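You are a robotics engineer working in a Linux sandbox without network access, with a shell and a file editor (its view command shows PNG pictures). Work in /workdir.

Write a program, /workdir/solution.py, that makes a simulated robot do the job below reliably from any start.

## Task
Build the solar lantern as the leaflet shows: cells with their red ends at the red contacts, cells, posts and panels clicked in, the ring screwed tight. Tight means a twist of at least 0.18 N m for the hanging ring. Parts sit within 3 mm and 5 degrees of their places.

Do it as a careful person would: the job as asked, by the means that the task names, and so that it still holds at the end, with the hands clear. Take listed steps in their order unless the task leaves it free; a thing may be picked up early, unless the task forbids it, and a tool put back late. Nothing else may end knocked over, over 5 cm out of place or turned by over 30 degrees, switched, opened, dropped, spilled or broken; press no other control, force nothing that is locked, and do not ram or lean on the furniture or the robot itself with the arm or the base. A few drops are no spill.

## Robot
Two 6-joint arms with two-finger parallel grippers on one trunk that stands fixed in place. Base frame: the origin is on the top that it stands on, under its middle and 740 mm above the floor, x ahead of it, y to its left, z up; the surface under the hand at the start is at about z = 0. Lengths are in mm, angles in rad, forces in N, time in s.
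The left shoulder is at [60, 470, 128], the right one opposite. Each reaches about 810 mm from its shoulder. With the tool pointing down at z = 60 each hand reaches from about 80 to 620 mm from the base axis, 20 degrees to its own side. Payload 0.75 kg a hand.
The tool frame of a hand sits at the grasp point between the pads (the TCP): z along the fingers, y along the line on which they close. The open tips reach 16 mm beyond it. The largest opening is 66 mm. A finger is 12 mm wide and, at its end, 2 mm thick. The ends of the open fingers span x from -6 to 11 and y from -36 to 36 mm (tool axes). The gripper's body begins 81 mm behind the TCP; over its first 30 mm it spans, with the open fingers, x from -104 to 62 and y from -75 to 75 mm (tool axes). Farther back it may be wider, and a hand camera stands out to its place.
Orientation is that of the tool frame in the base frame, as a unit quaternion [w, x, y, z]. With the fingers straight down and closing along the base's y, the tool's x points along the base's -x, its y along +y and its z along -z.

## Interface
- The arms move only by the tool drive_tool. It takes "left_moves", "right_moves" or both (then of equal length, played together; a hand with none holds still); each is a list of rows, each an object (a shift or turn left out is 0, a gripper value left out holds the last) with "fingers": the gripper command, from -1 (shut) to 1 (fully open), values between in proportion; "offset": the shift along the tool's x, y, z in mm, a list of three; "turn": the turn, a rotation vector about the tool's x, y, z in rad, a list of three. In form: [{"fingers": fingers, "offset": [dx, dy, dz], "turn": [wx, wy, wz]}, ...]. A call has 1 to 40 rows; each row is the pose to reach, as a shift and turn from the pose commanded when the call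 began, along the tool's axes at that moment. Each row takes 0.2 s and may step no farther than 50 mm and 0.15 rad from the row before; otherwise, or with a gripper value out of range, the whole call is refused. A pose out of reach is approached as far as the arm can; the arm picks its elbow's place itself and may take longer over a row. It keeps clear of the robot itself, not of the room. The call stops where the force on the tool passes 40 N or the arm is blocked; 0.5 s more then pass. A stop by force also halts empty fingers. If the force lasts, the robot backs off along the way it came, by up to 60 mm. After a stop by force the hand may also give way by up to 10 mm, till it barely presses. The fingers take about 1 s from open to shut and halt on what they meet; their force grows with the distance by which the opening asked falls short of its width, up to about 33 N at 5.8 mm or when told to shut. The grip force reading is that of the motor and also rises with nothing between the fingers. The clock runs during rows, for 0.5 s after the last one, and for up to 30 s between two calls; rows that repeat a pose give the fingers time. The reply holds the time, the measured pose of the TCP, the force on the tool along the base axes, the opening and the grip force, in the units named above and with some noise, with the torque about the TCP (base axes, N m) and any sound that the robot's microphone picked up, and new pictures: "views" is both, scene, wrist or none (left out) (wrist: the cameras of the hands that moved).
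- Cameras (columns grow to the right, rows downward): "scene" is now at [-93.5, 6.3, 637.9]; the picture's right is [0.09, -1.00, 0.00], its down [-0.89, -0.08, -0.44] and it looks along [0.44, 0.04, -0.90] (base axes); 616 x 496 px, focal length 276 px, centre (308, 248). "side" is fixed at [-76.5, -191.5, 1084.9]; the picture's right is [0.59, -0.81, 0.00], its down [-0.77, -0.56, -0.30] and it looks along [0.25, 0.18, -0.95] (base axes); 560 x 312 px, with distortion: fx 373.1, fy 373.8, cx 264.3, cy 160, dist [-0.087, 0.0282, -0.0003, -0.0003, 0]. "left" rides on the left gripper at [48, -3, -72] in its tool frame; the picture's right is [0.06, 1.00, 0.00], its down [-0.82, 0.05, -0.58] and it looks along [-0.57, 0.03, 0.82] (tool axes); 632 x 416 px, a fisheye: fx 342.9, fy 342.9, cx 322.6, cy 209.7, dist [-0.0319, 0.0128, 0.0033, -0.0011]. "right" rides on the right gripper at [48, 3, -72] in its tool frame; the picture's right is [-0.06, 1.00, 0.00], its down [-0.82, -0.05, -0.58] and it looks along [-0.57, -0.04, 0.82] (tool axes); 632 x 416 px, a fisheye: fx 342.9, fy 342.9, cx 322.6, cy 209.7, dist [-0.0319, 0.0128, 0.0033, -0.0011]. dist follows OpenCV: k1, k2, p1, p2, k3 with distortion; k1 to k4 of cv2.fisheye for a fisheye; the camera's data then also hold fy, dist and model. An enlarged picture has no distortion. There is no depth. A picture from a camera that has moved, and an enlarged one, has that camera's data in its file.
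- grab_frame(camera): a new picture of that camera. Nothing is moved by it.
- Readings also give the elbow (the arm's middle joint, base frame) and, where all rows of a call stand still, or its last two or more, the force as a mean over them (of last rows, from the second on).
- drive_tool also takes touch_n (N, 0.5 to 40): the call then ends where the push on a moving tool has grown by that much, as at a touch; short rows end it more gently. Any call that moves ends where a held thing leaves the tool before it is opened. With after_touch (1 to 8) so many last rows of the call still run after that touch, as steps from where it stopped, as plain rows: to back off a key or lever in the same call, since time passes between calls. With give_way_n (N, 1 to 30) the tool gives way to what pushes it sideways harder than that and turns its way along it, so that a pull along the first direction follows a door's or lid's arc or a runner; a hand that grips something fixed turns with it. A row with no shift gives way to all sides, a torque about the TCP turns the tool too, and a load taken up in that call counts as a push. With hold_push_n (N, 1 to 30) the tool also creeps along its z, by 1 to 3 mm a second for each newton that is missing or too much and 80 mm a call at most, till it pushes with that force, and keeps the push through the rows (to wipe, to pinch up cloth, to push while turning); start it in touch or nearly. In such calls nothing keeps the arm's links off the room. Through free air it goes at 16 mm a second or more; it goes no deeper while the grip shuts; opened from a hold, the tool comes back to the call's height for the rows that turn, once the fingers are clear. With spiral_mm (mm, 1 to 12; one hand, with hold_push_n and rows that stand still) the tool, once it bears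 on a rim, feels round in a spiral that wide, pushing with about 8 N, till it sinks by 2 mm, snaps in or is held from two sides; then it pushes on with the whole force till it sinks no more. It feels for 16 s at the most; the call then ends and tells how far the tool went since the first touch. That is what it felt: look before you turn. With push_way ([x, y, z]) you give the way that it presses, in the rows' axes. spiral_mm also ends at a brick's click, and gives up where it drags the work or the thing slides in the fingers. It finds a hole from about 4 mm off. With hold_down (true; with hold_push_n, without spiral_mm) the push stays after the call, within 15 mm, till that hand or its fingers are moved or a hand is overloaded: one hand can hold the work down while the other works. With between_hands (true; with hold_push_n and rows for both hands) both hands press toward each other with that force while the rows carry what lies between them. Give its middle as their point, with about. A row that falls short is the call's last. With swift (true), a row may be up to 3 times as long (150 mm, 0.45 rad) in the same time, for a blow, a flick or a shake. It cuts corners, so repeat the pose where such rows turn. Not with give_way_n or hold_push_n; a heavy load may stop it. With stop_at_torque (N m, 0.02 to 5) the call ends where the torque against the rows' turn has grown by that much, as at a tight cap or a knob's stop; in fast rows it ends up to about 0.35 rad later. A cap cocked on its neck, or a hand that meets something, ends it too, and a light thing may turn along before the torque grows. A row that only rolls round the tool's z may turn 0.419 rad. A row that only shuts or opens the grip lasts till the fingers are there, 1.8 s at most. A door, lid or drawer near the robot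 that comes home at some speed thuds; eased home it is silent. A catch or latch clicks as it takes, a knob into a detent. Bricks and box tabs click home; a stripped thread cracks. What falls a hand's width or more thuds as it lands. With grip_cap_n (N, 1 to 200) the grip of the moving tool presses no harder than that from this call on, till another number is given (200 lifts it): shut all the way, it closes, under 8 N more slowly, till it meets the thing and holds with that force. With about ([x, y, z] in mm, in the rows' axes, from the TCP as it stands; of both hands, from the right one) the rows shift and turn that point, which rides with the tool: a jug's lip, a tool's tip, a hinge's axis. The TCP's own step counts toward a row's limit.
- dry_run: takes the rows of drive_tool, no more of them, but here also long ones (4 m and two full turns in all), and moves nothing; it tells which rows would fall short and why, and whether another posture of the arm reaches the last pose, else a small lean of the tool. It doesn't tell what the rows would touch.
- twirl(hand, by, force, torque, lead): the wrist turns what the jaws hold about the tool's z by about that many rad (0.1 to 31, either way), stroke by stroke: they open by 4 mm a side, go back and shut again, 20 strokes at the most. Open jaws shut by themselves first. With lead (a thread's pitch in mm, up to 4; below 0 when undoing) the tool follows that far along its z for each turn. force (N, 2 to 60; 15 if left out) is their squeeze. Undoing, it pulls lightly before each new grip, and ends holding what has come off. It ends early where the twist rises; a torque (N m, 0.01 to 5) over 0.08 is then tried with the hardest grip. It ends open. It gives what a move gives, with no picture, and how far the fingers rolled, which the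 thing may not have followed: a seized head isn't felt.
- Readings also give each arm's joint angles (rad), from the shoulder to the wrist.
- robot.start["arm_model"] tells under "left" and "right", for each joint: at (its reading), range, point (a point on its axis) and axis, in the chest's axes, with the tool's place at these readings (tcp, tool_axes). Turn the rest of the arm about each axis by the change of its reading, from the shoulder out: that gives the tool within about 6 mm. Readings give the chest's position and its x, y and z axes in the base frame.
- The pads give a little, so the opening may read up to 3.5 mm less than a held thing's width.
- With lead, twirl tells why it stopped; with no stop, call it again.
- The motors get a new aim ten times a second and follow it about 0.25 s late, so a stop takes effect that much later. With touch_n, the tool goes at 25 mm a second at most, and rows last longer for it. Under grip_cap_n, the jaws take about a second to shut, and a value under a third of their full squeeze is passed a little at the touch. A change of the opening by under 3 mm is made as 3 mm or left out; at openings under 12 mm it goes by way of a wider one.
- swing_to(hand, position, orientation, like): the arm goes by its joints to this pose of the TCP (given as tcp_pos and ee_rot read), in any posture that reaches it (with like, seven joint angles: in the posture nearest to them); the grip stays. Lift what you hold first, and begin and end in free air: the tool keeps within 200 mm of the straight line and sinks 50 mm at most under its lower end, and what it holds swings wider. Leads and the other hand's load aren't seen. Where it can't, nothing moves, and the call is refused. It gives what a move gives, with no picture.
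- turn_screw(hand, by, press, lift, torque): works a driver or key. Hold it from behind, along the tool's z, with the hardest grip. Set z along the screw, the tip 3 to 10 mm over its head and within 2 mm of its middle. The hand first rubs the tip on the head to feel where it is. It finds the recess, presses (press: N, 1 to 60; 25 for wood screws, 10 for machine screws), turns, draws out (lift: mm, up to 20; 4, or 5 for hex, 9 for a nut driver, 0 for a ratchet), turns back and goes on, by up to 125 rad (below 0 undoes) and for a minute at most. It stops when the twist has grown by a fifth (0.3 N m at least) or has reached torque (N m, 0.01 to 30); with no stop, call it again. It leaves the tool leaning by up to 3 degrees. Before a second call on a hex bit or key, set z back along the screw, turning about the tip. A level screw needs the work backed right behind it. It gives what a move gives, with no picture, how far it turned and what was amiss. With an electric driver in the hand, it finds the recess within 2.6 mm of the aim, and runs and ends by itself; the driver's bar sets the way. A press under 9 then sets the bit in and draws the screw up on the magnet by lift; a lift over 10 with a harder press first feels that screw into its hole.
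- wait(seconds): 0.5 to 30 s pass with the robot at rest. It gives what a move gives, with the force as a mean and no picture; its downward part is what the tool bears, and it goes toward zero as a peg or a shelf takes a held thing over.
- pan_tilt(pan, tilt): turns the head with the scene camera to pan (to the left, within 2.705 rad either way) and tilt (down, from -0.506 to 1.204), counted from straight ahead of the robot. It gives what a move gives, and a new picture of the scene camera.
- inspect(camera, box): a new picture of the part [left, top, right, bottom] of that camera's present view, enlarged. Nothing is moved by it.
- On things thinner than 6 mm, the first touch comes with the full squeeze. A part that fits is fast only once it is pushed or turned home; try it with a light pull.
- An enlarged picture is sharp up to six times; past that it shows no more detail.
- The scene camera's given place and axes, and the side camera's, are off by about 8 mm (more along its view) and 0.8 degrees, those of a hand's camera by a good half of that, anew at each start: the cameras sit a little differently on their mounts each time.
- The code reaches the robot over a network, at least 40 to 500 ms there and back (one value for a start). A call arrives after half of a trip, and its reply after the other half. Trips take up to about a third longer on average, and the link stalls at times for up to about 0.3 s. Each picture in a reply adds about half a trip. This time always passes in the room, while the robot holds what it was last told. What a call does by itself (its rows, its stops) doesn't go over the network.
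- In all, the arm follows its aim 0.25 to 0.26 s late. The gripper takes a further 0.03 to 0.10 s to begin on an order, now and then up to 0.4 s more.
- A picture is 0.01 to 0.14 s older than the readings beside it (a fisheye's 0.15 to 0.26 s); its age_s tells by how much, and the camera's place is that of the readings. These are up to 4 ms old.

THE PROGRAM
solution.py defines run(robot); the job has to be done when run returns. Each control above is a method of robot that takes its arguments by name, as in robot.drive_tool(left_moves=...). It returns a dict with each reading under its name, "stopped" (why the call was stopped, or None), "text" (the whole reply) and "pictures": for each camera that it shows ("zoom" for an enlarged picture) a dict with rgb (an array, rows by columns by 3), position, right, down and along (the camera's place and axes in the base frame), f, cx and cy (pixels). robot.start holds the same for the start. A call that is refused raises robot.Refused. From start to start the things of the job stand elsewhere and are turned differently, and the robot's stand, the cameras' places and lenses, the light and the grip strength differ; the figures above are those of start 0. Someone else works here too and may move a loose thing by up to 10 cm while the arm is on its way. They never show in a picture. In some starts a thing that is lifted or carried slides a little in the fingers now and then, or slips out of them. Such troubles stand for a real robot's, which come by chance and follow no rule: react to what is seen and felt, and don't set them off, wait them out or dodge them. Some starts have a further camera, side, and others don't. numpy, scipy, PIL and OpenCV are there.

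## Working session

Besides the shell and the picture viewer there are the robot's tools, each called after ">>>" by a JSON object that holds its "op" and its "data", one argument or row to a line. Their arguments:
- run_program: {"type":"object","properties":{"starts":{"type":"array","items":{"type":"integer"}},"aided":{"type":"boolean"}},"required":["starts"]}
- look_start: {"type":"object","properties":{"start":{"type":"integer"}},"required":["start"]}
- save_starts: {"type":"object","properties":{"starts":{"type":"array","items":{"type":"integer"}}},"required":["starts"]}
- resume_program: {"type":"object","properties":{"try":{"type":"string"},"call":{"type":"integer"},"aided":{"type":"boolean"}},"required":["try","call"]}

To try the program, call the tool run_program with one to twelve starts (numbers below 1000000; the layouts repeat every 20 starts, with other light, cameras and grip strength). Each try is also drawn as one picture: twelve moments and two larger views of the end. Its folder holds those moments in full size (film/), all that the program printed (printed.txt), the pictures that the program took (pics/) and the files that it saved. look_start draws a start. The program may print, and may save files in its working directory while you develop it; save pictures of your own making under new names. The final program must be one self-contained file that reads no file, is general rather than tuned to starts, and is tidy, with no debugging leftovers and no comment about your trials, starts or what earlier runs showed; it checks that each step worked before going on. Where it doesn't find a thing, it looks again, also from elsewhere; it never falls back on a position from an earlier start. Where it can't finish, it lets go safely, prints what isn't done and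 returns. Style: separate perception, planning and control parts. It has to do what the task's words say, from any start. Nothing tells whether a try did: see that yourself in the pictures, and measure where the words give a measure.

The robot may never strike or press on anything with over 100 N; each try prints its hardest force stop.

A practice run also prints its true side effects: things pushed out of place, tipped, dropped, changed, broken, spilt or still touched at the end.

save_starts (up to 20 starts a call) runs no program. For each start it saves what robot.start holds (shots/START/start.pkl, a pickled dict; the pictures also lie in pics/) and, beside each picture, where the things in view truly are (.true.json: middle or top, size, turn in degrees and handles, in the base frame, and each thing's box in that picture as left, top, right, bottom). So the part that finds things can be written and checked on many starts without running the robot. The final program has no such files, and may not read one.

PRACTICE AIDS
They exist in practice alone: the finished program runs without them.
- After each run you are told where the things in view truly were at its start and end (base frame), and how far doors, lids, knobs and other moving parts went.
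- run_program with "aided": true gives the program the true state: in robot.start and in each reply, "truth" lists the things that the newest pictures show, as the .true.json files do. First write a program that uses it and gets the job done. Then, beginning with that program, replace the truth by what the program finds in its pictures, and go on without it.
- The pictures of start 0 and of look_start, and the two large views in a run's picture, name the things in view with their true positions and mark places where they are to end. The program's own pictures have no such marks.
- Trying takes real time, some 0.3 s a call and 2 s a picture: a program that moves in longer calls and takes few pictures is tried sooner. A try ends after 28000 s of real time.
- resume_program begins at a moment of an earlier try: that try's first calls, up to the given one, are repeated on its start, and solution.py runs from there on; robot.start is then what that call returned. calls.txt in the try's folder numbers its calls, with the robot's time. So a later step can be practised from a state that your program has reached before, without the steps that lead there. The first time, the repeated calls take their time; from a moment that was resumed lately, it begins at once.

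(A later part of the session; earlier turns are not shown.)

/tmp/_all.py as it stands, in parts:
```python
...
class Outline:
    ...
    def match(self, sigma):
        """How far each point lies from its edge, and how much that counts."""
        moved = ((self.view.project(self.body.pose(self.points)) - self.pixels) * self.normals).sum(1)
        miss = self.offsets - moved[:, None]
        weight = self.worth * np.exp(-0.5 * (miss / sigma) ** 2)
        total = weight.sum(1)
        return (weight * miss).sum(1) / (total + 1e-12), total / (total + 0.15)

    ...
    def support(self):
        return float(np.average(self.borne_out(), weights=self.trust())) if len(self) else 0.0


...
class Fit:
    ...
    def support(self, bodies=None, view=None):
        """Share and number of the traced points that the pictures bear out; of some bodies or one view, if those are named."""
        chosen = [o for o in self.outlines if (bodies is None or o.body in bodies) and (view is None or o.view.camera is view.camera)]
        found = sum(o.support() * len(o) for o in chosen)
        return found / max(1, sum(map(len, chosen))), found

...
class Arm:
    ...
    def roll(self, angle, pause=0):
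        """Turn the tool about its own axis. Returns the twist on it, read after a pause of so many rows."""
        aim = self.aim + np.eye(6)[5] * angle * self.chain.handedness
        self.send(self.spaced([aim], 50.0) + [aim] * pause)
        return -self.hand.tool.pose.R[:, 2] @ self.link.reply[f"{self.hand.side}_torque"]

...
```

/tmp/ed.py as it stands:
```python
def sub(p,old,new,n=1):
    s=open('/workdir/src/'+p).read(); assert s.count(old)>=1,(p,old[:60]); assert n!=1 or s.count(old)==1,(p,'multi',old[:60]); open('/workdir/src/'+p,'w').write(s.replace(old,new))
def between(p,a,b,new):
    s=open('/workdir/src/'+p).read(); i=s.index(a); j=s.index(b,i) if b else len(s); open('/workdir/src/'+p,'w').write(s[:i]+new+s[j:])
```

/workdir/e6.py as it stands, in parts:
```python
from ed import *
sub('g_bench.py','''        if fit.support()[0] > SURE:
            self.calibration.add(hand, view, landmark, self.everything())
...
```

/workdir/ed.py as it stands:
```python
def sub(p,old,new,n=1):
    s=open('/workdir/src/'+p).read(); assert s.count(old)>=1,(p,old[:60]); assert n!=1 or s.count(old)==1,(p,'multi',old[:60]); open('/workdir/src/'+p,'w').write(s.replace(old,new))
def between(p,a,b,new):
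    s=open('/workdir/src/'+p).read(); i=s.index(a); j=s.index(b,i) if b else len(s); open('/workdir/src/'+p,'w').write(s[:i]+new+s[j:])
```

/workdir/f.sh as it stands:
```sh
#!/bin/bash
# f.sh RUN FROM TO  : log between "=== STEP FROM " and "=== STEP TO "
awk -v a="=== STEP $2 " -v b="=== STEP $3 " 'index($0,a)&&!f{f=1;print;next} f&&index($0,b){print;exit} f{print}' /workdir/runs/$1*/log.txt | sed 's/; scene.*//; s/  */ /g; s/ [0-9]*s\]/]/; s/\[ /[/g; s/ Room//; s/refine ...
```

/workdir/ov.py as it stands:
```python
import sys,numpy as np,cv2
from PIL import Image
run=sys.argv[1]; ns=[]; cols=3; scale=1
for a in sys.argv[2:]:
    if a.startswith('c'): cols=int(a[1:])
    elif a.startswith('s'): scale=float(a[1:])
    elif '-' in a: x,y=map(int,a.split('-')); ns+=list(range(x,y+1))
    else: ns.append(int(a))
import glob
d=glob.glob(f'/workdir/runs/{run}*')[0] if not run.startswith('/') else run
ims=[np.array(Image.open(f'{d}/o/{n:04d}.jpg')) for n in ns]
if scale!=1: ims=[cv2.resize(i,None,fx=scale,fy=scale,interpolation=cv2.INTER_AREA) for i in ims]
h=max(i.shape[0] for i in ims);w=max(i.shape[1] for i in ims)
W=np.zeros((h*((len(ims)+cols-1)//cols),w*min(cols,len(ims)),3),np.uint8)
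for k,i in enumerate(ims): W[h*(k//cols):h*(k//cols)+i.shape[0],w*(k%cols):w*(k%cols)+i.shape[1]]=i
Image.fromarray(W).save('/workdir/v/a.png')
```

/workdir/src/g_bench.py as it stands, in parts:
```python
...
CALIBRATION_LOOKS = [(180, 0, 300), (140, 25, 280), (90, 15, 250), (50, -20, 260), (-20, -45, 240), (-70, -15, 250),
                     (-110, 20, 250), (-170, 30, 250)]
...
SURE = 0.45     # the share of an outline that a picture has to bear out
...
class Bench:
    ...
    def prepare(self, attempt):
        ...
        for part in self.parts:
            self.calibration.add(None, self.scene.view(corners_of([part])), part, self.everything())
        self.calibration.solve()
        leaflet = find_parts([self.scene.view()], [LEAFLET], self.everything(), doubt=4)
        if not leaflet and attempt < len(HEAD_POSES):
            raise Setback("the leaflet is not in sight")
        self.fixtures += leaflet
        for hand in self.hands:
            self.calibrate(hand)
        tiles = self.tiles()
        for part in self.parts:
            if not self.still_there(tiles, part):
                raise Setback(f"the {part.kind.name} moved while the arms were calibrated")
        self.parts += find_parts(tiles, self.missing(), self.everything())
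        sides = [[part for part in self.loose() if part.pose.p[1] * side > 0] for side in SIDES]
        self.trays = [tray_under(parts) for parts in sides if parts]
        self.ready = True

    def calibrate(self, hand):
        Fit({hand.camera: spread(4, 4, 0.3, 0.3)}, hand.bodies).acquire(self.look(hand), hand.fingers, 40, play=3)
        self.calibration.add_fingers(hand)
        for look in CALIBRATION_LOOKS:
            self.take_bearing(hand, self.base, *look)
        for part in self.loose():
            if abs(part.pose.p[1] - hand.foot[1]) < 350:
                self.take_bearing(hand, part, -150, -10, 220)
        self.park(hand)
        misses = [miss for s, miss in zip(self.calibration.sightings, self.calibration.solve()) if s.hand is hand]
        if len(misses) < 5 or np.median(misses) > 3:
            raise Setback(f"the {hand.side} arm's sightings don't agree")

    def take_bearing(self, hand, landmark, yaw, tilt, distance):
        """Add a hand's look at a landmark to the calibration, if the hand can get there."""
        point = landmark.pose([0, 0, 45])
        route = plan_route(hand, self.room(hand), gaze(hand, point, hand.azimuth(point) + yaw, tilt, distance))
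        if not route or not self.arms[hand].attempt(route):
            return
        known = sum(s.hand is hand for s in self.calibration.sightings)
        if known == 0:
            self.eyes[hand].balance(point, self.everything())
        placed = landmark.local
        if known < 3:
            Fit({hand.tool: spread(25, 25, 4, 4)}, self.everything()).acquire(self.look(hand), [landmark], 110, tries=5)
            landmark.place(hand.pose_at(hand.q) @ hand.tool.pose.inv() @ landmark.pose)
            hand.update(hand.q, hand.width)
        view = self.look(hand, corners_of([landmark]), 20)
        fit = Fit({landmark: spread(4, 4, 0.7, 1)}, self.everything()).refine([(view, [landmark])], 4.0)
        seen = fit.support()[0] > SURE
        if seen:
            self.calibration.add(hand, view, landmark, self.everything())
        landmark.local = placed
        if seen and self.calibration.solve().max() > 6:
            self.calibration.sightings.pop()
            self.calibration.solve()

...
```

```bash
cd /workdir && sed -n 8,40p runs/043_start68/log.txt | sed 's/  */ /g' | cut -c1-150; python3 ov.py 043_start67 9-10 12 15 c2 s0.7; cat src/c_track.py | sed -n '/^class Fit/,$p'
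```

```text
[15 28s] acquire [8] finger 1.00/60, finger 1.00/59 ; left.cam -2.6 -1.5 3.2 |-0.4 0.0 0.1
[19 34s] acquire [9] base 0.87/539 ; left.tool -20.6 4.2 -6.9 |0.7 4.7 -3.5
[21 36s] refine [10] base 0.58/1304 ; base -1.1 1.1 -0.3 |0.1 1.9 -0.0
[21 36s] refine [11] base 0.61/1353 ; base -0.0 0.0 -0.9 |0.5 0.8 -0.0
[24 41s] acquire [12] base 0.81/526 ; left.tool 12.0 -14.0 3.2 |-2.6 0.3 0.6
[26 43s] refine [13] base 0.80/1095 ; base -0.0 0.4 0.2 |0.1 -0.1 0.1
[26 43s] refine [14] base 0.81/1099 ; base -0.0 -0.0 0.0 |-0.0 -0.0 -0.0
[29 48s] acquire [15] base 0.86/688 ; left.tool -4.7 -1.8 8.5 |-0.6 -0.3 -0.1
[31 50s] refine [16] base 0.83/1505 ; base 0.3 -0.0 0.0 |0.1 0.1 -0.0
[31 50s] refine [17] base 0.83/1509 ; base -0.0 -0.0 0.0 |-0.0 -0.0 -0.0
[34 55s] acquire [18] base 0.80/431 ; left.tool -11.2 1.7 -2.2 |-2.9 -0.3 -0.0
[36 57s] refine [19] base 0.76/1398 ; base 0.4 -0.0 -0.1 |0.1 -0.1 -0.0
[36 57s] refine [20] base 0.76/1395 ; base 0.0 -0.0 0.0 |0.0 -0.0 -0.0
[40 70s] acquire [21] base 0.83/591 ; left.tool -0.6 4.2 -1.9 |-3.2 -1.6 -0.5
[42 71s] refine [22] base 0.79/1367 ; base -0.2 -0.4 -0.1 |-0.1 0.2 -0.1
[42 71s] refine [23] base 0.79/1356 ; base -0.0 -0.0 0.0 |-0.0 -0.0 -0.0
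[45 77s] acquire [24] base 0.80/452 ; left.tool 6.3 8.7 6.1 |-1.2 -1.5 0.1
[47 78s] refine [25] base 0.73/1101 ; base -0.2 -0.1 0.0 |-0.0 -0.1 -0.2
[47 78s] refine [26] base 0.73/1101 ; base 0.0 0.0 -0.0 |0.0 -0.0 -0.0
[50 84s] acquire [27] base 0.83/593 ; left.tool 17.1 7.2 -2.7 |1.2 -1.9 -0.1
[52 85s] refine [28] base 0.85/1101 ; base -0.2 0.0 0.0 |0.3 0.1 0.1
[52 85s] refine [29] base 0.85/1102 ; base -0.0 0.0 -0.0 |0.0 0.0 0.0
[55 91s] acquire [30] base 0.86/633 ; left.tool 7.8 -4.4 -5.5 |0.9 -2.2 -0.0
[57 93s] refine [31] base 0.88/1088 ; base -0.2 0.3 0.1 |0.2 -0.1 0.1
[57 93s] refine [32] base 0.88/1090 ; base 0.0 0.0 -0.0 |0.0 -0.0 -0.0
[58 98s] < travel Room (340.0,423.0,240.0 y170.5 l180.0) miss [ 0.82 0.53 -0.18][ 0.01 0.18 -0.14] F[-4.9 0.2 -5. ] w66.0
[58 98s] cal [0.41 0.26 0.16 5.84 1.89 1.46]
[58 98s] === STEP 0r1 call 58
[58 98s] > recover
[58 98s] > withdraw left
[58 98s] > withdraw right
[63 100s] found 3 of 3 [33, 34, 35] deck(115.6,-207.5,4.4 y-90.3 l0.1); roof(241.6,-208.3,4.6 y-90.2 l0.3); base(233.6,31.8,-4.1 y-106.4 l0.8)
[64 100s] refine [36] deck 0.98/561 ; deck 0.3 0.3 -0.8 |0.3 -0.1 0.0
class Fit:
    """Moves free frames so that the shapes' edges fall on the pictures' edges."""

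    def __init__(self, free, others):
        self.nodes = list(free)
        self.others = others
        self.priors = [node.local for node in self.nodes]
        self.stiffness = 1 / np.concatenate([free[node] for node in self.nodes]) ** 2
        self.outlines = []
        self.covariance = np.diag(1 / self.stiffness)

    def state(self):
        return [node.local for node in self.nodes]

    def restore(self, state):
        for node, local in zip(self.nodes, state):
            node.local = local

    def drift(self):
        return np.concatenate([prior.twist_to(node.local) for prior, node in zip(self.priors, self.nodes)])

    def step(self, rows):
        H, g = np.diag(self.stiffness), -self.stiffness * self.drift()
        for J, miss, weight in rows:
            H += J.T @ (J * weight[:, None])
            g += J.T @ (miss * weight)
        self.covariance = np.linalg.inv(H)
        for node, twist in zip(self.nodes, (self.covariance @ g).reshape(-1, 6)):
            node.local = node.local.nudged(twist)

    def trace(self, sights, spacing):
        outlines = [Outline(view, body, self.others, spacing) for view, bodies in sights for body in bodies]
        return [outline for outline in outlines if len(outline)]

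    def refine(self, sights, play=1.0, finest=True):
        """sights pairs each view with the bodies to fit in it; play is how far off they may be, in mm."""
        passes = [play / 2 ** i for i in range(8) if i == 0 or play / 2 ** i > 0.45]
        for error in passes[:None if finest else 3]:
            self.outlines, reaches = [], []
            for view, bodies in sights:
                for body in bodies:
                    pixels = error * view.scale(body)
                    level = int(np.clip(np.ceil(np.log2(pixels / 6)), 0, 3))
                    for outline in self.trace([(view.coarser(level), [body])], 3.0 if level else 4.5):
                        reaches.append(int(np.clip(1.5 * pixels / 2 ** level + 1, 3, 14)))
                        outline.search(reaches[-1])
                        self.outlines.append(outline)
            jacobians = [outline.jacobian(self.nodes) for outline in self.outlines]
            for share in np.linspace(1, 0, 7):
                rows = []
                for outline, J, reach in zip(self.outlines, jacobians, reaches):
                    sigma = 0.9 * (reach / 1.8) ** share
                    miss, weight = outline.match(sigma)
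                    rows.append((J, miss, weight * outline.trust() / (outline.noise() ** 2 + sigma ** 2)))
                self.step(rows)
        return self

    def support(self, bodies=None, view=None):
        """Share and number of the traced points that the pictures bear out; of some bodies or one view, if those are named."""
        chosen = [o for o in self.outlines if (bodies is None or o.body in bodies) and (view is None or o.view.camera is view.camera)]
        found = sum(o.support() * len(o) for o in chosen)
        return found / max(1, sum(map(len, chosen))), found

    def merit(self, view):
        """A view's support, marked down if it rests on few points. Edges count alike, whichever way they run."""
        outlines = [o for o in self.outlines if o.view.camera is view.camera]
        traced = sum((o.normals.T * o.trust()) @ o.normals for o in outlines) + 2 * np.eye(2)
        found = sum((o.normals.T * o.trust() * o.borne_out()) @ o.normals for o in outlines) + np.zeros((2, 2))
        count = self.support(view=view)[1]
        return np.trace(np.linalg.solve(traced, found)) / 2 * count / (count + 40)

    def strain(self):
        """The farthest drift of a free frame, in standard deviations."""
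        return np.abs(self.drift() * np.sqrt(self.stiffness)).max()

    def shifts(self, view, bodies, reach, count):
        """Slide the bodies' outline over the picture: its best shifts and their scores."""
        scale = max(1.0, reach / SLIDE)
        outlines = self.trace([(view, bodies)], 2.5 * scale + 2)
        if sum(map(len, outlines)) < 8:
            return outlines, []
        r = int(reach / scale + 1e-6)
        slopes = view.slopes(scale)[SLIDE - r:, SLIDE - r:]
        score = np.zeros((2 * r + 1, 2 * r + 1), np.float32)
        for o in outlines:
            wanted = np.linalg.norm(o.contrast, axis=1)
            filters = (o.normals[:, :, None] * unit(o.contrast)[:, None]).reshape(-1, 6).astype(np.float32)
            for (u, v), mix, size in zip(np.round((o.pixels + 0.5) / scale - 0.5).astype(int), filters, wanted):
                window = slopes[v:v + 2 * r + 1, u:u + 2 * r + 1]
                score += np.clip(window @ mix / (0.04 + 0.35 * size), -0.2, 1) * min(1.0, 0.3 + size)
        score /= sum(map(len, outlines)) + 10
        rows, columns = np.nonzero(score == cv2.dilate(score, np.ones((5, 5), np.uint8)))
        best = np.argsort(-score[rows, columns])[:count]
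        return outlines, [(score[rows[i], columns[i]], (np.array([columns[i], rows[i]]) - r) * scale) for i in best]

    def follow(self, outlines, shift):
        """Move the free frames so that the outlines shift by so many pixels."""
        count = sum(map(len, outlines))
        for _ in range(3):
            rows = []
            for o in outlines:
                miss = o.pixels + shift - o.view.project(o.body.pose(o.points))
                for axis in range(2):
                    J = o.jacobian(self.nodes, np.tile(np.eye(2)[axis], (len(o), 1)))
                    rows.append((J, miss[:, axis], np.full(len(o), 1.0 / count)))
            self.step(rows)

    def acquire(self, view, bodies, reach, variants=(), tries=3, play=5.0):
        """Search widely. Each variant is a frame and a twist to try on it first."""
        start, found = self.state(), []
        for node, twist in [(self.nodes[0], np.zeros(6))] + list(variants):
            self.restore(start)
            node.local = node.local.nudged(twist)
            outlines, peaks = self.shifts(view, bodies, reach, 2)
            found += [(score, shift, outlines, self.state()) for score, shift in peaks]
        best, priors = (-1, start), self.priors
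        for _, shift, outlines, state in sorted(found, key=lambda entry: -entry[0])[:tries]:
            self.restore(state)
            self.priors = state
            self.follow(outlines, shift)
            self.priors = priors
            self.refine([(view, bodies)], play, finest=False)
            share, count = self.support()
            merit = share * np.sqrt(count) * np.exp(-0.01 * (self.stiffness * self.drift() ** 2).sum())
            if merit > best[0]:
                best = merit, self.state()
        self.restore(best[1])
        return self.refine([(view, bodies)])


def edge_evidence(view, points, sign):
    """For each point of a line that leads out of a thing, how likely it lies on an edge that no bolder edge comes before.

    With a sign, only edges count at which the picture gets brighter (1) or darker (-1)."""
    pixels = view.project(points)
    along = unit(np.gradient(pixels, axis=0))
    aside = along[:, None, ::-1] * [1, -1] * np.array([-1.0, 0, 1])[:, None]
    before, after = (tone(view.colours((pixels + along * step)[:, None] + aside).mean(1)) for step in (-1.5, 1.5))
    boldness = np.linalg.norm(after - before, axis=1) * view.inside(pixels, 3)
    size = sign * (after - before)[:, 0] * view.inside(pixels, 3) if sign else boldness
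    peaks = np.flatnonzero((size == maximum_filter1d(size, 13)) & (size > 0.012))
    passed = np.maximum.accumulate(boldness)[np.maximum(peaks - 15, 0)]
    worth = 5 * size[peaks] / (size[peaks] + 0.03) / (1 + (passed / 0.2) ** 4)
    return (worth - 0.5 * ((np.arange(len(size))[:, None] - peaks) / 4) ** 2).max(1, initial=0)


def match_ends(view, pane, frame):
    """Seen edge-on, a pane shows little but its ends and a bright bevel.

    Shifts and swings the frame that carries it, within the pane's plane, till these lie on edges of the picture."""
    half, blunt = np.sign(pane.pose.inv()(view.camera.pose.p)[0]) * (pane.shape.vertices[:, 0].max() - np.array([0, 0.75]))
    marks = frame.pose.inv()(pane.pose([[half, 0, 3], [half, 0, 80], [blunt, 0, 83], [-blunt, 0, 83]]))
    # Places in the plane are complex numbers: the frame's z, and its x.
    places, eye = marks @ [1j, 0, 1], frame.pose.inv()(view.camera.pose.p) @ [1j, 0, 1]
    onward = np.sign(np.angle((places[3] - eye) / (places[1] - eye)))
    grid = np.arange(-12, 12, 0.25), np.arange(-8, 16, 0.5), np.arange(-0.3, 0.3, 0.004)
    x, z, swing = np.meshgrid(*grid, indexing="ij", sparse=True)
    score = -1.2 * sum(np.log1p(value ** 2 / 2) for value in (x / 3, z / 1, swing / 0.012))
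    for mark, place, sign, outward in zip(marks, places, (0, -1, 1, 0), onward * np.array([-1, -1, -1, 1])):
        angles = np.arange(-0.25, 0.25, 0.0007)
        line = eye + (place - eye) * np.exp(1j * outward * angles)
        evidence = edge_evidence(view, frame.pose(np.c_[line.imag, np.full(len(line), mark[1]), line.real]), sign)
        moved = place * np.exp(1j * swing) + z + 1j * x
        score = score + np.interp(outward * np.angle((moved - eye) / (place - eye)), angles, evidence, 0, 0)
    x, z, swing = (values[i] for values, i in zip(grid, np.unravel_index(score.argmax(), score.shape)))
    frame.local = frame.local.nudged([x, 0, z, 0, swing, 0])
```

View /workdir/v/a.png

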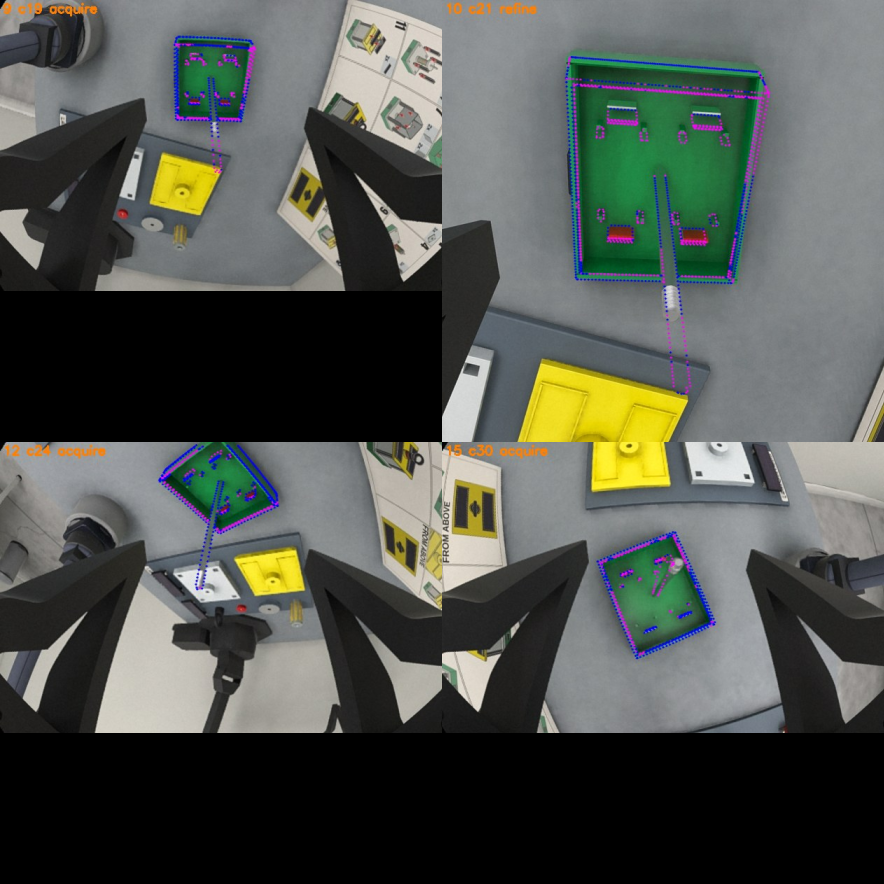

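```bash
cd /workdir && cat > t_cs.py <<'E'
import glob,re,collections
import numpy as np
H=collections.defaultdict(list); first=[]
for f in sorted(glob.glob('runs/0[34]*/log.txt')):
    if int(f[5:8])<34: continue
    L=open(f).read().split('\n'); prev=None; new=False
    for l in L:
        if '=== STEP 0 ' in l: break
        if 'finger' in l: new=True
        m=re.match(r'\[(\d+) \d+s\] refine \[\d+\] (\w+) ([\d.]+)/',l)
        if m and int(m[1])>14 and m[1]!=prev:
            prev=m[1]; H[m[2]].append(float(m[3]))
            if new: first.append((f[5:16],float(m[3]))); new=False
for k,v in H.items(): print(k,len(v),np.histogram(v,np.arange(0.3,1.01,.05))[0])
print([x for x in first if x[1]<.75], len(first))
E
python3 t_cs.py; ls runs/043_start67/pics | head -30 | tr '\n' ' '
```

```text
base 663 [  0   0   2   3   3   1   4  21  73 195 202 146   7   0]
deck 47 [ 0  0  0  0  0  0  0  0  0  0  0  0  0 47]
roof 47 [ 0  0  0  0  0  0  0  0  0  3  4 17 19  4]
[('037_start27', 0.53), ('037_start27', 0.73), ('037_start34', 0.72), ('037_start34', 0.73), ('037_start38', 0.73), ('038_start40', 0.72), ('038_start41', 0.7), ('038_start42', 0.66), ('038_start43', 0.7), ('038_start43', 0.73), ('038_start45', 0.74), ('038_start47', 0.72), ('039_start40', 0.72), ('039_start43', 0.71), ('039_start43', 0.72), ('039_start44', 0.74), ('039_start48', 0.66), ('039_start49', 0.71), ('039_start49', 0.71), ('039_start50', 0.72), ('039_start50', 0.65), ('039_start51', 0.68), ('039_start52', 0.67), ('040_start53', 0.66), ('040_start54', 0.74), ('040_start55', 0.71), ('040_start55', 0.7), ('040_start56', 0.66), ('041_start57', 0.73), ('041_start58', 0.72), ('041_start59', 0.74), ('041_start60', 0.7), ('043_start61', 0.72), ('043_start62', 0.69), ('043_start63', 0.69), ('043_start64', 0.74),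 ('043_start65', 0.72), ('043_start66', 0.74), ('043_start67', 0.5), ('043_start67', 0.5), ('043_start67', 0.49), ('043_start67', 0.7), ('043_start68', 0.58), ('043_start68', 0.69), ('043_start69', 0.71), ('043_start69', 0.69), ('043_start70', 0.73), ('043_start70', 0.73), ('043_start71', 0.72), ('043_start72', 0.69)] 87
000_left.json 000_left.png 000_right.json 000_right.png 000_scene.json 000_scene.png 000_side.json 000_side.png 006_scene.json 006_scene.png 007_scene.json 007_scene.png 008_zoom.json 008_zoom.png 009_zoom.json 009_zoom.png 010_zoom.json 010_zoom.png 011_zoom.json 011_zoom.png 013_zoom.json 013_zoom.png 014_zoom.json 014_zoom.png 015_scene.json 015_scene.png 017_left.json 017_left.png 020_left.json 020_left.png 
```

```bash
cd /workdir && cat > /tmp/p.py <<'E'
from ed import *
sub('g_bench.py','            self.calibrate(hand)\n','            self.calibrate(hand, attempt)\n')
sub('g_bench.py','def calibrate(self, hand):','def calibrate(self, hand, attempt):')
sub('g_bench.py','''        for look in CALIBRATION_LOOKS:
            self.take_bearing(hand, self.base, *look)''','''        sure = max(SURE, 0.64 - 0.04 * attempt)
        for look in np.roll(CALIBRATION_LOOKS, -attempt, axis=0):
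            self.take_bearing(hand, self.base, sure, *look)''')
sub('g_bench.py','self.take_bearing(hand, part, -150, -10, 220)','self.take_bearing(hand, part, sure, -150, -10, 220)')
sub('g_bench.py','def take_bearing(self, hand, landmark, yaw, tilt, distance):','def take_bearing(self, hand, landmark, sure, yaw, tilt, distance):')
sub('g_bench.py','seen = fit.support()[0] > SURE','seen = fit.support()[0] > sure')
E
cd /tmp && python3 p.py; cd /workdir; W=175 ./f.sh 043_start66 17 99 "confirm\|withdraw\|> size_up\|> check_grip\|> locate\|< locate"
```

```text
[985] === STEP 17 call 985 real 1615 setbacks 0
[985] > install solar panel (0.0,-31.0,128.8 y0.0 l0.0)
[985] > fetch solar panel (0.0,-31.0,128.8 y0.0 l0.0)
[985] > search solar panel
[991] found 0 of 1 [285] 
[995] found 1 of 1 [286] solar panel(24.7,-191.9,15.9 y89.4 l0.7)
[995] > take solar panel Grasp
[995] > grasp solar panel Grasp
[996] < travel (24.9,-230.9,77.9 y-90.7 l169.6) miss [0.56 0.78 -0.3 ][0.2 -0.19 -0.13] F[1.6 0.4 2.2] w66.0
[1000] track solar panel [287, 288] 1.00/288 1.00/186 => 0.0 0.4 -0.0 |0.1 -0.4 0.2
[1002] < slide (25.1,-226.2,53.6 y-90.5 l169.9) miss [-0.01 0.22 0.72][0.26 0.32 -0.22] F[-1.3 0.1 3.7] w38.1
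[1003] < slide (25.0,-222.7,33.9 y-90.5 l169.9) miss [0.36 0.65 0.09][0.03 -0.13 0.42] F[1.6 0.9 3.3] w38.1
[1005] < slide (25.4,-222.4,58.5 y-90.1 l169.8) miss [0.51 -0.69 -0.27][-0.06 -0.04 -0.19] F[-0.4 0.3 -5.3] w24.8
[1008] track solar panel [289, 290] 0.99/301 0.96/120 => -0.7 -0.0 -0.4 |0.3 0.5 -0.4
[1008] < fetch right 
[1008] > insert right (0.0,-31.0,128.8 y0.0 l0.0)
[1009] < travel (179.0,-7.0,158.8 y-83.4 l169.4) miss [-0.39 0.64 0.53][-0.23 -0.11 0.1 ] F[-1. -4.6 -0.5] w24.8 load(-0.6,-31.3,141.2 y0.1 l0.3)
[1009] > enter right (-0.0,-31.0,128.8 y-0.0 l0.0)
[1012] track solar panel [291, 292] 0.87/264 0.95/127 | 0.87/263 0.95/127 | 0.87/265 0.94/126 | 0.87/264 0.95/127 => -0.0 -0.0 0.3 |-0.4 -0.2 0.1
[1015] R [293, 294] roof 0.75/352, solar panel 0.94/334 ; base -5.5 3.3 -0.1 |-0.1 0.1 4.1
[1016] < slide (184.1,-3.4,159.8 y-79.0 l168.4) miss [-1.76 0.4 -0.39][-0.14 0.04 -0.04] F[-3.2 -6.2 -0.5] w24.8 load(-0.5,-32.8,141.4 y-0.0 l1.1)
[1017] < slide (184.1,-3.4,159.8 y-79.0 l168.4) miss [-0.56 0.69 0.71][0.23 0.01 0.29] F[2.4 10.2 1. ] w24.8 load(-0.7,-31.7,142.7 y0.3 l1.5)
[1018] < slide (184.1,-3.4,159.8 y-79.0 l168.4) miss [-0.06 0.08 0.61][0.08 0.03 -0.02] F[-0.4 -4.9 -3. ] w24.8 load(0.0,-31.2,142.5 y-0.0 l1.3)
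[1019] < dip (184.3,-2.8,149.3 y-79.2 l169.5) 7 miss [-0.27 0.09 8.11]  F[-3.2 -5.5 -0.9] w24.8 load(-0.1,-31.3,138.9 y0.1 l0.9)
[1022] R [295, 296] roof 0.73/369, solar panel 0.99/132 ; base -0.1 0.1 -0.3 |0.0 0.0 0.0
[1023] < dip (184.2,-2.7,149.1 y-79.1 l169.6) 3.50 miss [0.09 -0.06 3.94]  F[-2.4 -7.4 -1.7] w24.8 load(0.1,-30.9,134.7 y-0.0 l0.4)
[1024] < dip (184.2,-2.7,149.1 y-79.1 l169.6) -4.50 miss [0.17 0.78 0.44]  F[-2.2 -6.2 3.7] w24.8 load(-0.7,-30.7,131.2 y-0.0 l0.2)
[1024] < enter True 
[1024] > lower right (-0.0,-31.0,128.8 y-0.0 l0.0)
[1025] < slide (184.2,-2.7,144.1 y-79.1 l169.6) miss [0.17 0.91 5.03][0.52 -0.02 -0.06] F[2.3 2.4 11.1] w24.8 load(-1.0,-30.6,131.1 y-0.1 l0.5)
[1028] R [297, 298] roof 0.71/385, solar panel 0.99/130 ; base -0.2 -0.1 -0.1 |-0.0 0.1 -0.3
[1029] < relax F[-0.5 -4.6 -2. ] w24.8 load(-0.4,-30.5,131.2 y0.4 l0.5)
[1029] < lower True 
[1029] < insert (-0.0,-31.0,128.8 y-0.0 l0.0) 
[1029] > fasten right (-0.0,-31.0,128.8 y-0.0 l0.0)
[1029] > let_go right base (-0.0,-31.0,128.8 y-0.0 l0.0)
[1031] < slide (187.2,-9.2,188.9 y-79.1 l169.0) miss [-0.6 0.65 1.11][0.24 -0.04 0.03] F[0. 0.5 -3.4] w28.7
[1032] > secure solar panel
[1032] > push solar panel
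[1034] < travel (175.4,29.8,170.4 y-103.1 l168.0) miss [-0.41 -0.34 1.1 ][0.18 0.29 -0.12] F[-2.4 -12.6 -3.1] w0.0
[1035] < slide (175.4,29.8,155.4 y-103.1 l168.0) miss [0.27 -0.54 0.21][-0.14 0.06 0.11] F[-0.1 1.7 2.9] w0.0
[1036] < slide (175.4,29.8,148.4 y-103.1 l168.0) miss [0.55 -0.13 4.75][0.21 -0.59 -0.13] F[0.1 4.5 12.5] w0.0
[1036] > press_home right 34
[1037] < press int64 9.50 F[-1.3 -8.1 4.8] w0.0
[1038] < press int64 10.16 F[-1.1 -5.9 8.2] w0.0
[1039] < press int64 13.68 F[-1.5 -4. 13. ] w0.0
[1040] < press int64 18.02 F[-0.8 0.2 18. ] w0.0
[1041] < press int64 20.27 F[-1.4 -5.7 19.4] w0.0
[1042] < press int64 29.62 F[0.6 6. 29. ] w0.0
[1043] < press int64 34.97 F[0.5 7.3 34.2] w0.0
[1044] < relax F[1.1 5.7 0.6] w0.0
[1045] < slide (175.9,29.9,178.5 y-103.0 l166.9) miss [0.43 0.29 -1.29][0.22 -0.11 -0.06] F[-1.7 -8.9 -4.1] w0.0
[1045] > push post
[1047] < travel (340.0,-423.0,240.0 y-170.5 l180.0) miss [-0.78 0.53 -0.69][-0.15 0.05 0.34] F[6.3 1.6 2.7] w0.0
[1048] > push post
[1050] > push post
[1052] > push post
[1054] > push solar panel
[1056] < travel (175.5,25.9,170.4 y104.7 l168.0) miss [0.84 -1.53 -0.16][0.01 -0.05 0.04] F[-2.5 9.9 -1.7] w0.0
[1057] < slide (175.5,25.9,155.4 y104.7 l168.0) miss [-1. -0.33 0.85][-0.17 0.1 0.25] F[0.9 -5.3 2.5] w0.0
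[1058] < slide (175.5,25.9,155.4 y104.7 l168.0) miss [0.1 -0.22 -1.07][-0.13 -0.2 -0.15] F[-0.1 -1.7 3.1] w0.0
[1059] < slide (175.5,25.9,148.4 y104.7 l168.0) miss [-0.11 -0.22 4.74][-0.25 -0.19 -0.13] F[-1.2 -3.1 13.3] w0.0
[1059] > press_home left 34
[1060] < press int64 7.57 F[-0.1 5.3 5.4] w0.0
[1061] < press int64 11.40 F[-0.3 0.1 11.4] w0.0
[1062] < press int64 14.51 F[-0.3 5.8 13.3] w0.0
[1063] < press int64 18.00 F[-1.6 6. 16.9] w0.0
[1064] < press int64 21.94 F[0.8 5.2 21.3] w0.0
[1065] < press int64 23.41 F[-0.1 6.8 22.4] w0.0
[1066] < press int64 27.42 F[0.1 5.3 26.9] w0.0
[1067] < press int64 34.41 F[0.7 -0.6 34.4] w0.0
[1068] < relax F[0. -2.1 0.6] w0.0
[1069] < slide (175.1,25.5,178.3 y104.3 l167.2) miss [0.35 0.4 0.82][0.03 -0.13 -0.18] F[0.1 0.4 -4.2] w0.0
[1069] > push post
[1071] < travel (340.0,423.0,240.0 y170.5 l180.0) miss [-0.82 -0.94 -0.17][0.15 0.26 -0.08] F[6.3 -2.2 3.8] w0.0
[1072] > push post
[1074] > push post
[1076] > push post
[1078] ! secure the solar panel doesn't click
[1078] ! install the solar panel doesn't click
[1078] === STEP 17r1 call 1078
[1078] > recover
[1078] > find_lantern
[1079] track deck [299] 0.83/545 | 0.83/545 | 0.83/545 => 0.8 0.8 -0.1 |0.1 -0.1 0.0
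[1079] > survey
[1082] found 0 of 0 [300, 301, 302] 
[1082] === STEP 17 call 1082 real 1753 setbacks 1
[1082] > install solar panel (0.0,-31.0,128.8 y0.0 l0.0)
[1082] > fetch solar panel (0.0,-31.0,128.8 y0.0 l0.0)
[1082] > take solar panel Grasp
[1082] > grasp solar panel Grasp
[1083] < travel (171.1,65.7,192.0 y100.8 l170.1) miss [-1.53 -2.48 1.41][-0.35 0.13 -0.24] F[-0.3 6.1 -2.7] w0.0
[1087] track solar panel [303, 304] 0.99/281 0.94/139 => -2.0 -0.3 1.2 |0.1 0.0 2.3
[1089] < slide (171.3,59.3,168.6 y103.1 l170.1) miss [-0.73 -0.64 0.44][0.02 0.04 -0.24] F[-0.4 -1.5 4.4] w37.7
[1090] < slide (172.0,56.0,148.9 y103.1 l170.1) miss [1.63 0.08 1.15][-0.1 0.19 0.52] F[0. -1.4 3.7] w37.7
[1091] < slide (172.0,56.0,148.9 y103.1 l170.1) miss [0.3 -0.41 -0.36][-0.19 -0.06 0.09] F[-0.2 -2.7 1.7] w37.7
[1092] ! grasp the grip missed the solar panel
[1092] ! take the grip missed the solar panel
[1092] ! fetch the grip missed the solar panel
[1092] ! install the grip missed the solar panel
[1092] === STEP 17r2 call 1092
[1092] > recover
[1094] < slide (171.9,60.6,177.8 y103.0 l169.8) miss [-0.32 0.39 -0.04][0.39 0.14 -0.02] F[0. 0.3 -5.2] w35.5
[1095] < travel (340.0,423.0,240.0 y170.5 l180.0) miss [-1.29 0.18 -0.14][0.07 0.05 0.15] F[6.5 -0.7 2.9] w35.5
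[1095] > find_lantern
[1096] track deck [305] 0.83/541 | 0.83/541 | 0.83/541 => 0.1 0.1 -0.1 |0.0 -0.0 0.1
[1096] > survey
[1099] found 0 of 0 [306, 307, 308] 
[1099] === STEP 17 call 1099 real 1772 setbacks 2
[1099] > install solar panel (0.0,-31.0,128.8 y0.0 l0.0)
[1099] > fetch solar panel (0.0,-31.0,128.8 y0.0 l0.0)
[1099] > take solar panel Grasp
[1099] > grasp solar panel Grasp
[1100] < travel (188.2,-13.0,192.8 y103.1 l179.9) miss [-1.74 -0.47 0.65][0. 0.02 -0.26] F[3.8 -15.7 4.2] w35.5
[1104] track solar panel [309, 310] 1.00/292 0.95/143 => 0.5 -0.1 0.8 |0.1 0.2 0.2
[1106] < slide (188.3,-12.4,168.8 y103.3 l179.8) miss [0.47 -0.27 0.49][0.02 -0.21 0.21] F[3.7 -15. 2.6] w37.6
[1107] < slide (188.2,-12.4,148.8 y103.3 l179.8) miss [-0.66 -0.2 1.94][-0.2 0.08 0.11] F[3.3 -11.8 1.5] w37.6
[1108] < slide (188.2,-12.4,148.8 y103.3 l179.8) miss [-0.75 -0. -0.49][0.01 0.14 -0.01] F[0.7 -1.1 3.1] w37.6
[1109] ! grasp the grip missed the solar panel
[1109] ! take the grip missed the solar panel
[1109] ! fetch the grip missed the solar panel
[1109] ! install the grip missed the solar panel
[1109] === STEP 17r3 call 1109
[1109] > recover
[1111] < slide (186.0,-12.8,176.4 y102.5 l180.0) miss [0.5 0.21 -0.6 ][-0.01 -0.08 0.04] F[-2.6 13.3 -4.3] w35.9
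[1112] < travel (340.0,423.0,240.0 y170.5 l180.0) miss [0.03 0.1 -0.55][-0.05 0.26 -0. ] F[4.6 -1. 2.6] w35.9
[1112] > find_lantern
[1113] track deck [311] 0.83/545 | 0.83/545 | 0.83/545 => 0.0 -0.1 -0.0 |-0.0 -0.0 0.4
[1113] > survey
[1116] found 0 of 0 [312, 313, 314] 
[1116] === STEP 17 call 1116 real 1794 setbacks 3
[1116] > install solar panel (0.0,-31.0,128.8 y0.0 l0.0)
[1116] > fetch solar panel (0.0,-31.0,128.8 y0.0 l0.0)
[1116] > take solar panel Grasp
[1116] > grasp solar panel Grasp
[1117] < travel (168.4,72.0,193.9 y103.3 l169.9) miss [-0.21 -1.57 0.32][-0.22 0.04 -0.13] F[-1.4 6.8 -1.7] w35.9
[1121] track solar panel [315, 316] 0.97/278 0.95/150 => -0.4 0.3 -0.2 |0.1 -0.4 0.4
[1123] < slide (168.9,67.0,169.4 y103.7 l170.2) miss [0.46 0.48 -0.04][-0.29 -0.1 -0.03] F[0.9 0.2 3.6] w37.7
[1124] < slide (169.6,63.7,149.7 y103.7 l170.2) miss [0.08 -0.03 0.65][-0.28 -0.05 0.09] F[0.5 -1.2 3.6] w37.7
[1126] < slide (169.5,63.8,174.9 y103.9 l170.0) miss [-0.8 0.85 -0.39][0.17 0.08 -0.11] F[0.5 1.2 -5.6] w24.8 load(-0.3,-32.0,155.0 y-177.6 l0.8)
[1129] track solar panel [317, 318] 1.00/303 0.94/132 => -0.4 0.1 -0.5 |0.1 -0.1 -0.2
[1129] < fetch left 
[1129] > insert left (0.0,-31.0,128.8 y0.0 l0.0)
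[1130] < travel (171.0,65.3,159.4 y101.1 l169.8) miss [0.81 0.93 -1.03][0.34 0.12 -0.06] F[-2.4 7.9 -2.6] w24.8 load(-0.9,-30.1,139.5 y179.9 l0.4)
[1130] > enter left (-0.0,-31.0,128.8 y-180.0 l0.0)
[1133] track solar panel [319, 320] 1.00/303 0.93/132 => -0.0 -0.0 0.1 |-0.1 -0.0 0.0
[1136] R [321, 322] roof 0.79/409, solar panel 0.96/360 ; base 0.7 -0.9 -0.3 |0.0 -0.1 0.1
[1137] < slide (170.3,65.1,159.4 y101.1 l168.4) miss [0.8 0.13 0.45][0.12 0.1 -0.01] F[3.2 -8.7 0.8] w24.8 load(-0.2,-30.2,142.2 y180.0 l1.2)
[1138] < dip (170.5,64.4,149.4 y101.1 l169.7) 7 miss [-0.74 0. 6.78]  F[-1.3 4.8 -0.1] w24.8 load(-0.1,-31.7,137.6 y179.7 l0.6)
[1141] R [323, 324] roof 0.80/407, solar panel 0.94/135 ; base -0.0 0.2 -0.6 |0.0 -0.1 -0.0
[1142] < dip (170.7,64.5,149.1 y101.1 l169.7) 3.50 miss [-1.31 0.47 2.7 ]  F[-1.9 7. -1. ] w24.8 load(-0.7,-32.2,133.5 y-180.0 l0.2)
[1143] < dip (170.7,64.5,149.1 y101.1 l169.7) -4.50 miss [-0.22 -0.13 0.27]  F[-1.9 8.2 4.5] w24.8 load(0.1,-31.2,131.1 y-179.9 l0.3)
[1143] < enter True 
[1143] > lower left (-0.0,-31.0,128.8 y-180.0 l0.0)
[1144] < slide (170.7,64.5,144.1 y101.1 l169.7) miss [-0.28 -0.82 5.53][-0.67 -0.07 -0.01] F[0. -1.7 6.1] w24.8 load(1.0,-31.5,131.8 y180.0 l0.7)
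[1147] R [325, 326] roof 0.78/413, solar panel 0.86/122 ; base 0.2 -0.5 -0.3 |0.0 -0.0 -0.3
[1148] < relax F[-1.1 5.2 -3.3] w24.8 load(0.6,-31.0,131.7 y-179.8 l0.7)
[1148] < lower True 
[1148] < insert (-0.0,-31.0,128.8 y-180.0 l0.0) 
[1148] > fasten left (-0.0,-31.0,128.8 y-180.0 l0.0)
[1148] > let_go left base (-0.0,-31.0,128.8 y-180.0 l0.0)
[1150] < slide (169.4,71.5,189.2 y100.8 l169.1) miss [0.46 -0.04 0.37][-0.19 -0.21 0.06] F[0.5 0.1 -4.5] w28.7
[1151] > secure solar panel
[1151] > push solar panel
[1153] < travel (175.3,24.1,170.2 y104.6 l168.0) miss [-0.18 0.12 -0.06][0.09 0.07 0.17] F[-2. 9.6 -3.2] w0.0
[1154] < slide (175.3,24.1,155.2 y104.6 l168.0) miss [0.6 0.13 0.11][0.1 -0.08 0.25] F[-0.1 -0.9 3.4] w0.0
[1155] < slide (175.3,24.1,148.2 y104.6 l168.0) miss [0.49 -0.06 4.32][-0.13 -0.37 0.07] F[0.5 -5.2 11.9] w0.0
[1155] > press_home left 34
[1156] < press int64 7.84 F[-0.3 6.9 3.7] w0.0
[1157] < press int64 10.03 F[-0.8 3.4 9.4] w0.0
[1158] < press int64 13.58 F[-0.5 2.7 13.3] w0.0
[1159] < press int64 17.72 F[-0.3 0.7 17.7] w0.0
[1160] CALL drive_tool None ['heard: snap']
[1160] < press int64 21.26 F[-0.3 1.6 21.2] w0.0
[1161] < relax F[0.4 -2.9 -0.3] w0.0
[1162] < slide (175.5,23.7,176.6 y104.6 l167.4) miss [0.45 0. 0.01][0.04 -0.12 -0.1 ] F[0.3 0.1 -4.4] w0.0
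[1162] clicks 8
[1162] TRUE base (203.0,34.0,0.0 y-79.0 l0.0) 
[1162] > finish
[1162] > put_away left
[1164] < slide (168.9,22.9,205.9 y104.5 l167.4) miss [0.06 0.66 -0.09][0.24 0.01 -0.25] F[0.4 -0.1 -5. ] w6.0
[1165] < travel (340.0,423.0,240.0 y170.5 l180.0) miss [-0.9 -0.53 -0.63][0.02 -0.01 -0.12] F[6.3 -0.9 3.1] w6.0
[1165] > put_away right
[1166] TRUE base (203.0,34.0,0.0 y-79.0 l0.0) lantern base [0. 0.] z0.0 y0 t0; lantern deck [0. 1.] z24.0 y-180 t0; led column [0. 1.] z52.0 y-180 t0; mirror cone [0. 1.] z108
[1166] end call 1166 real 1853
```

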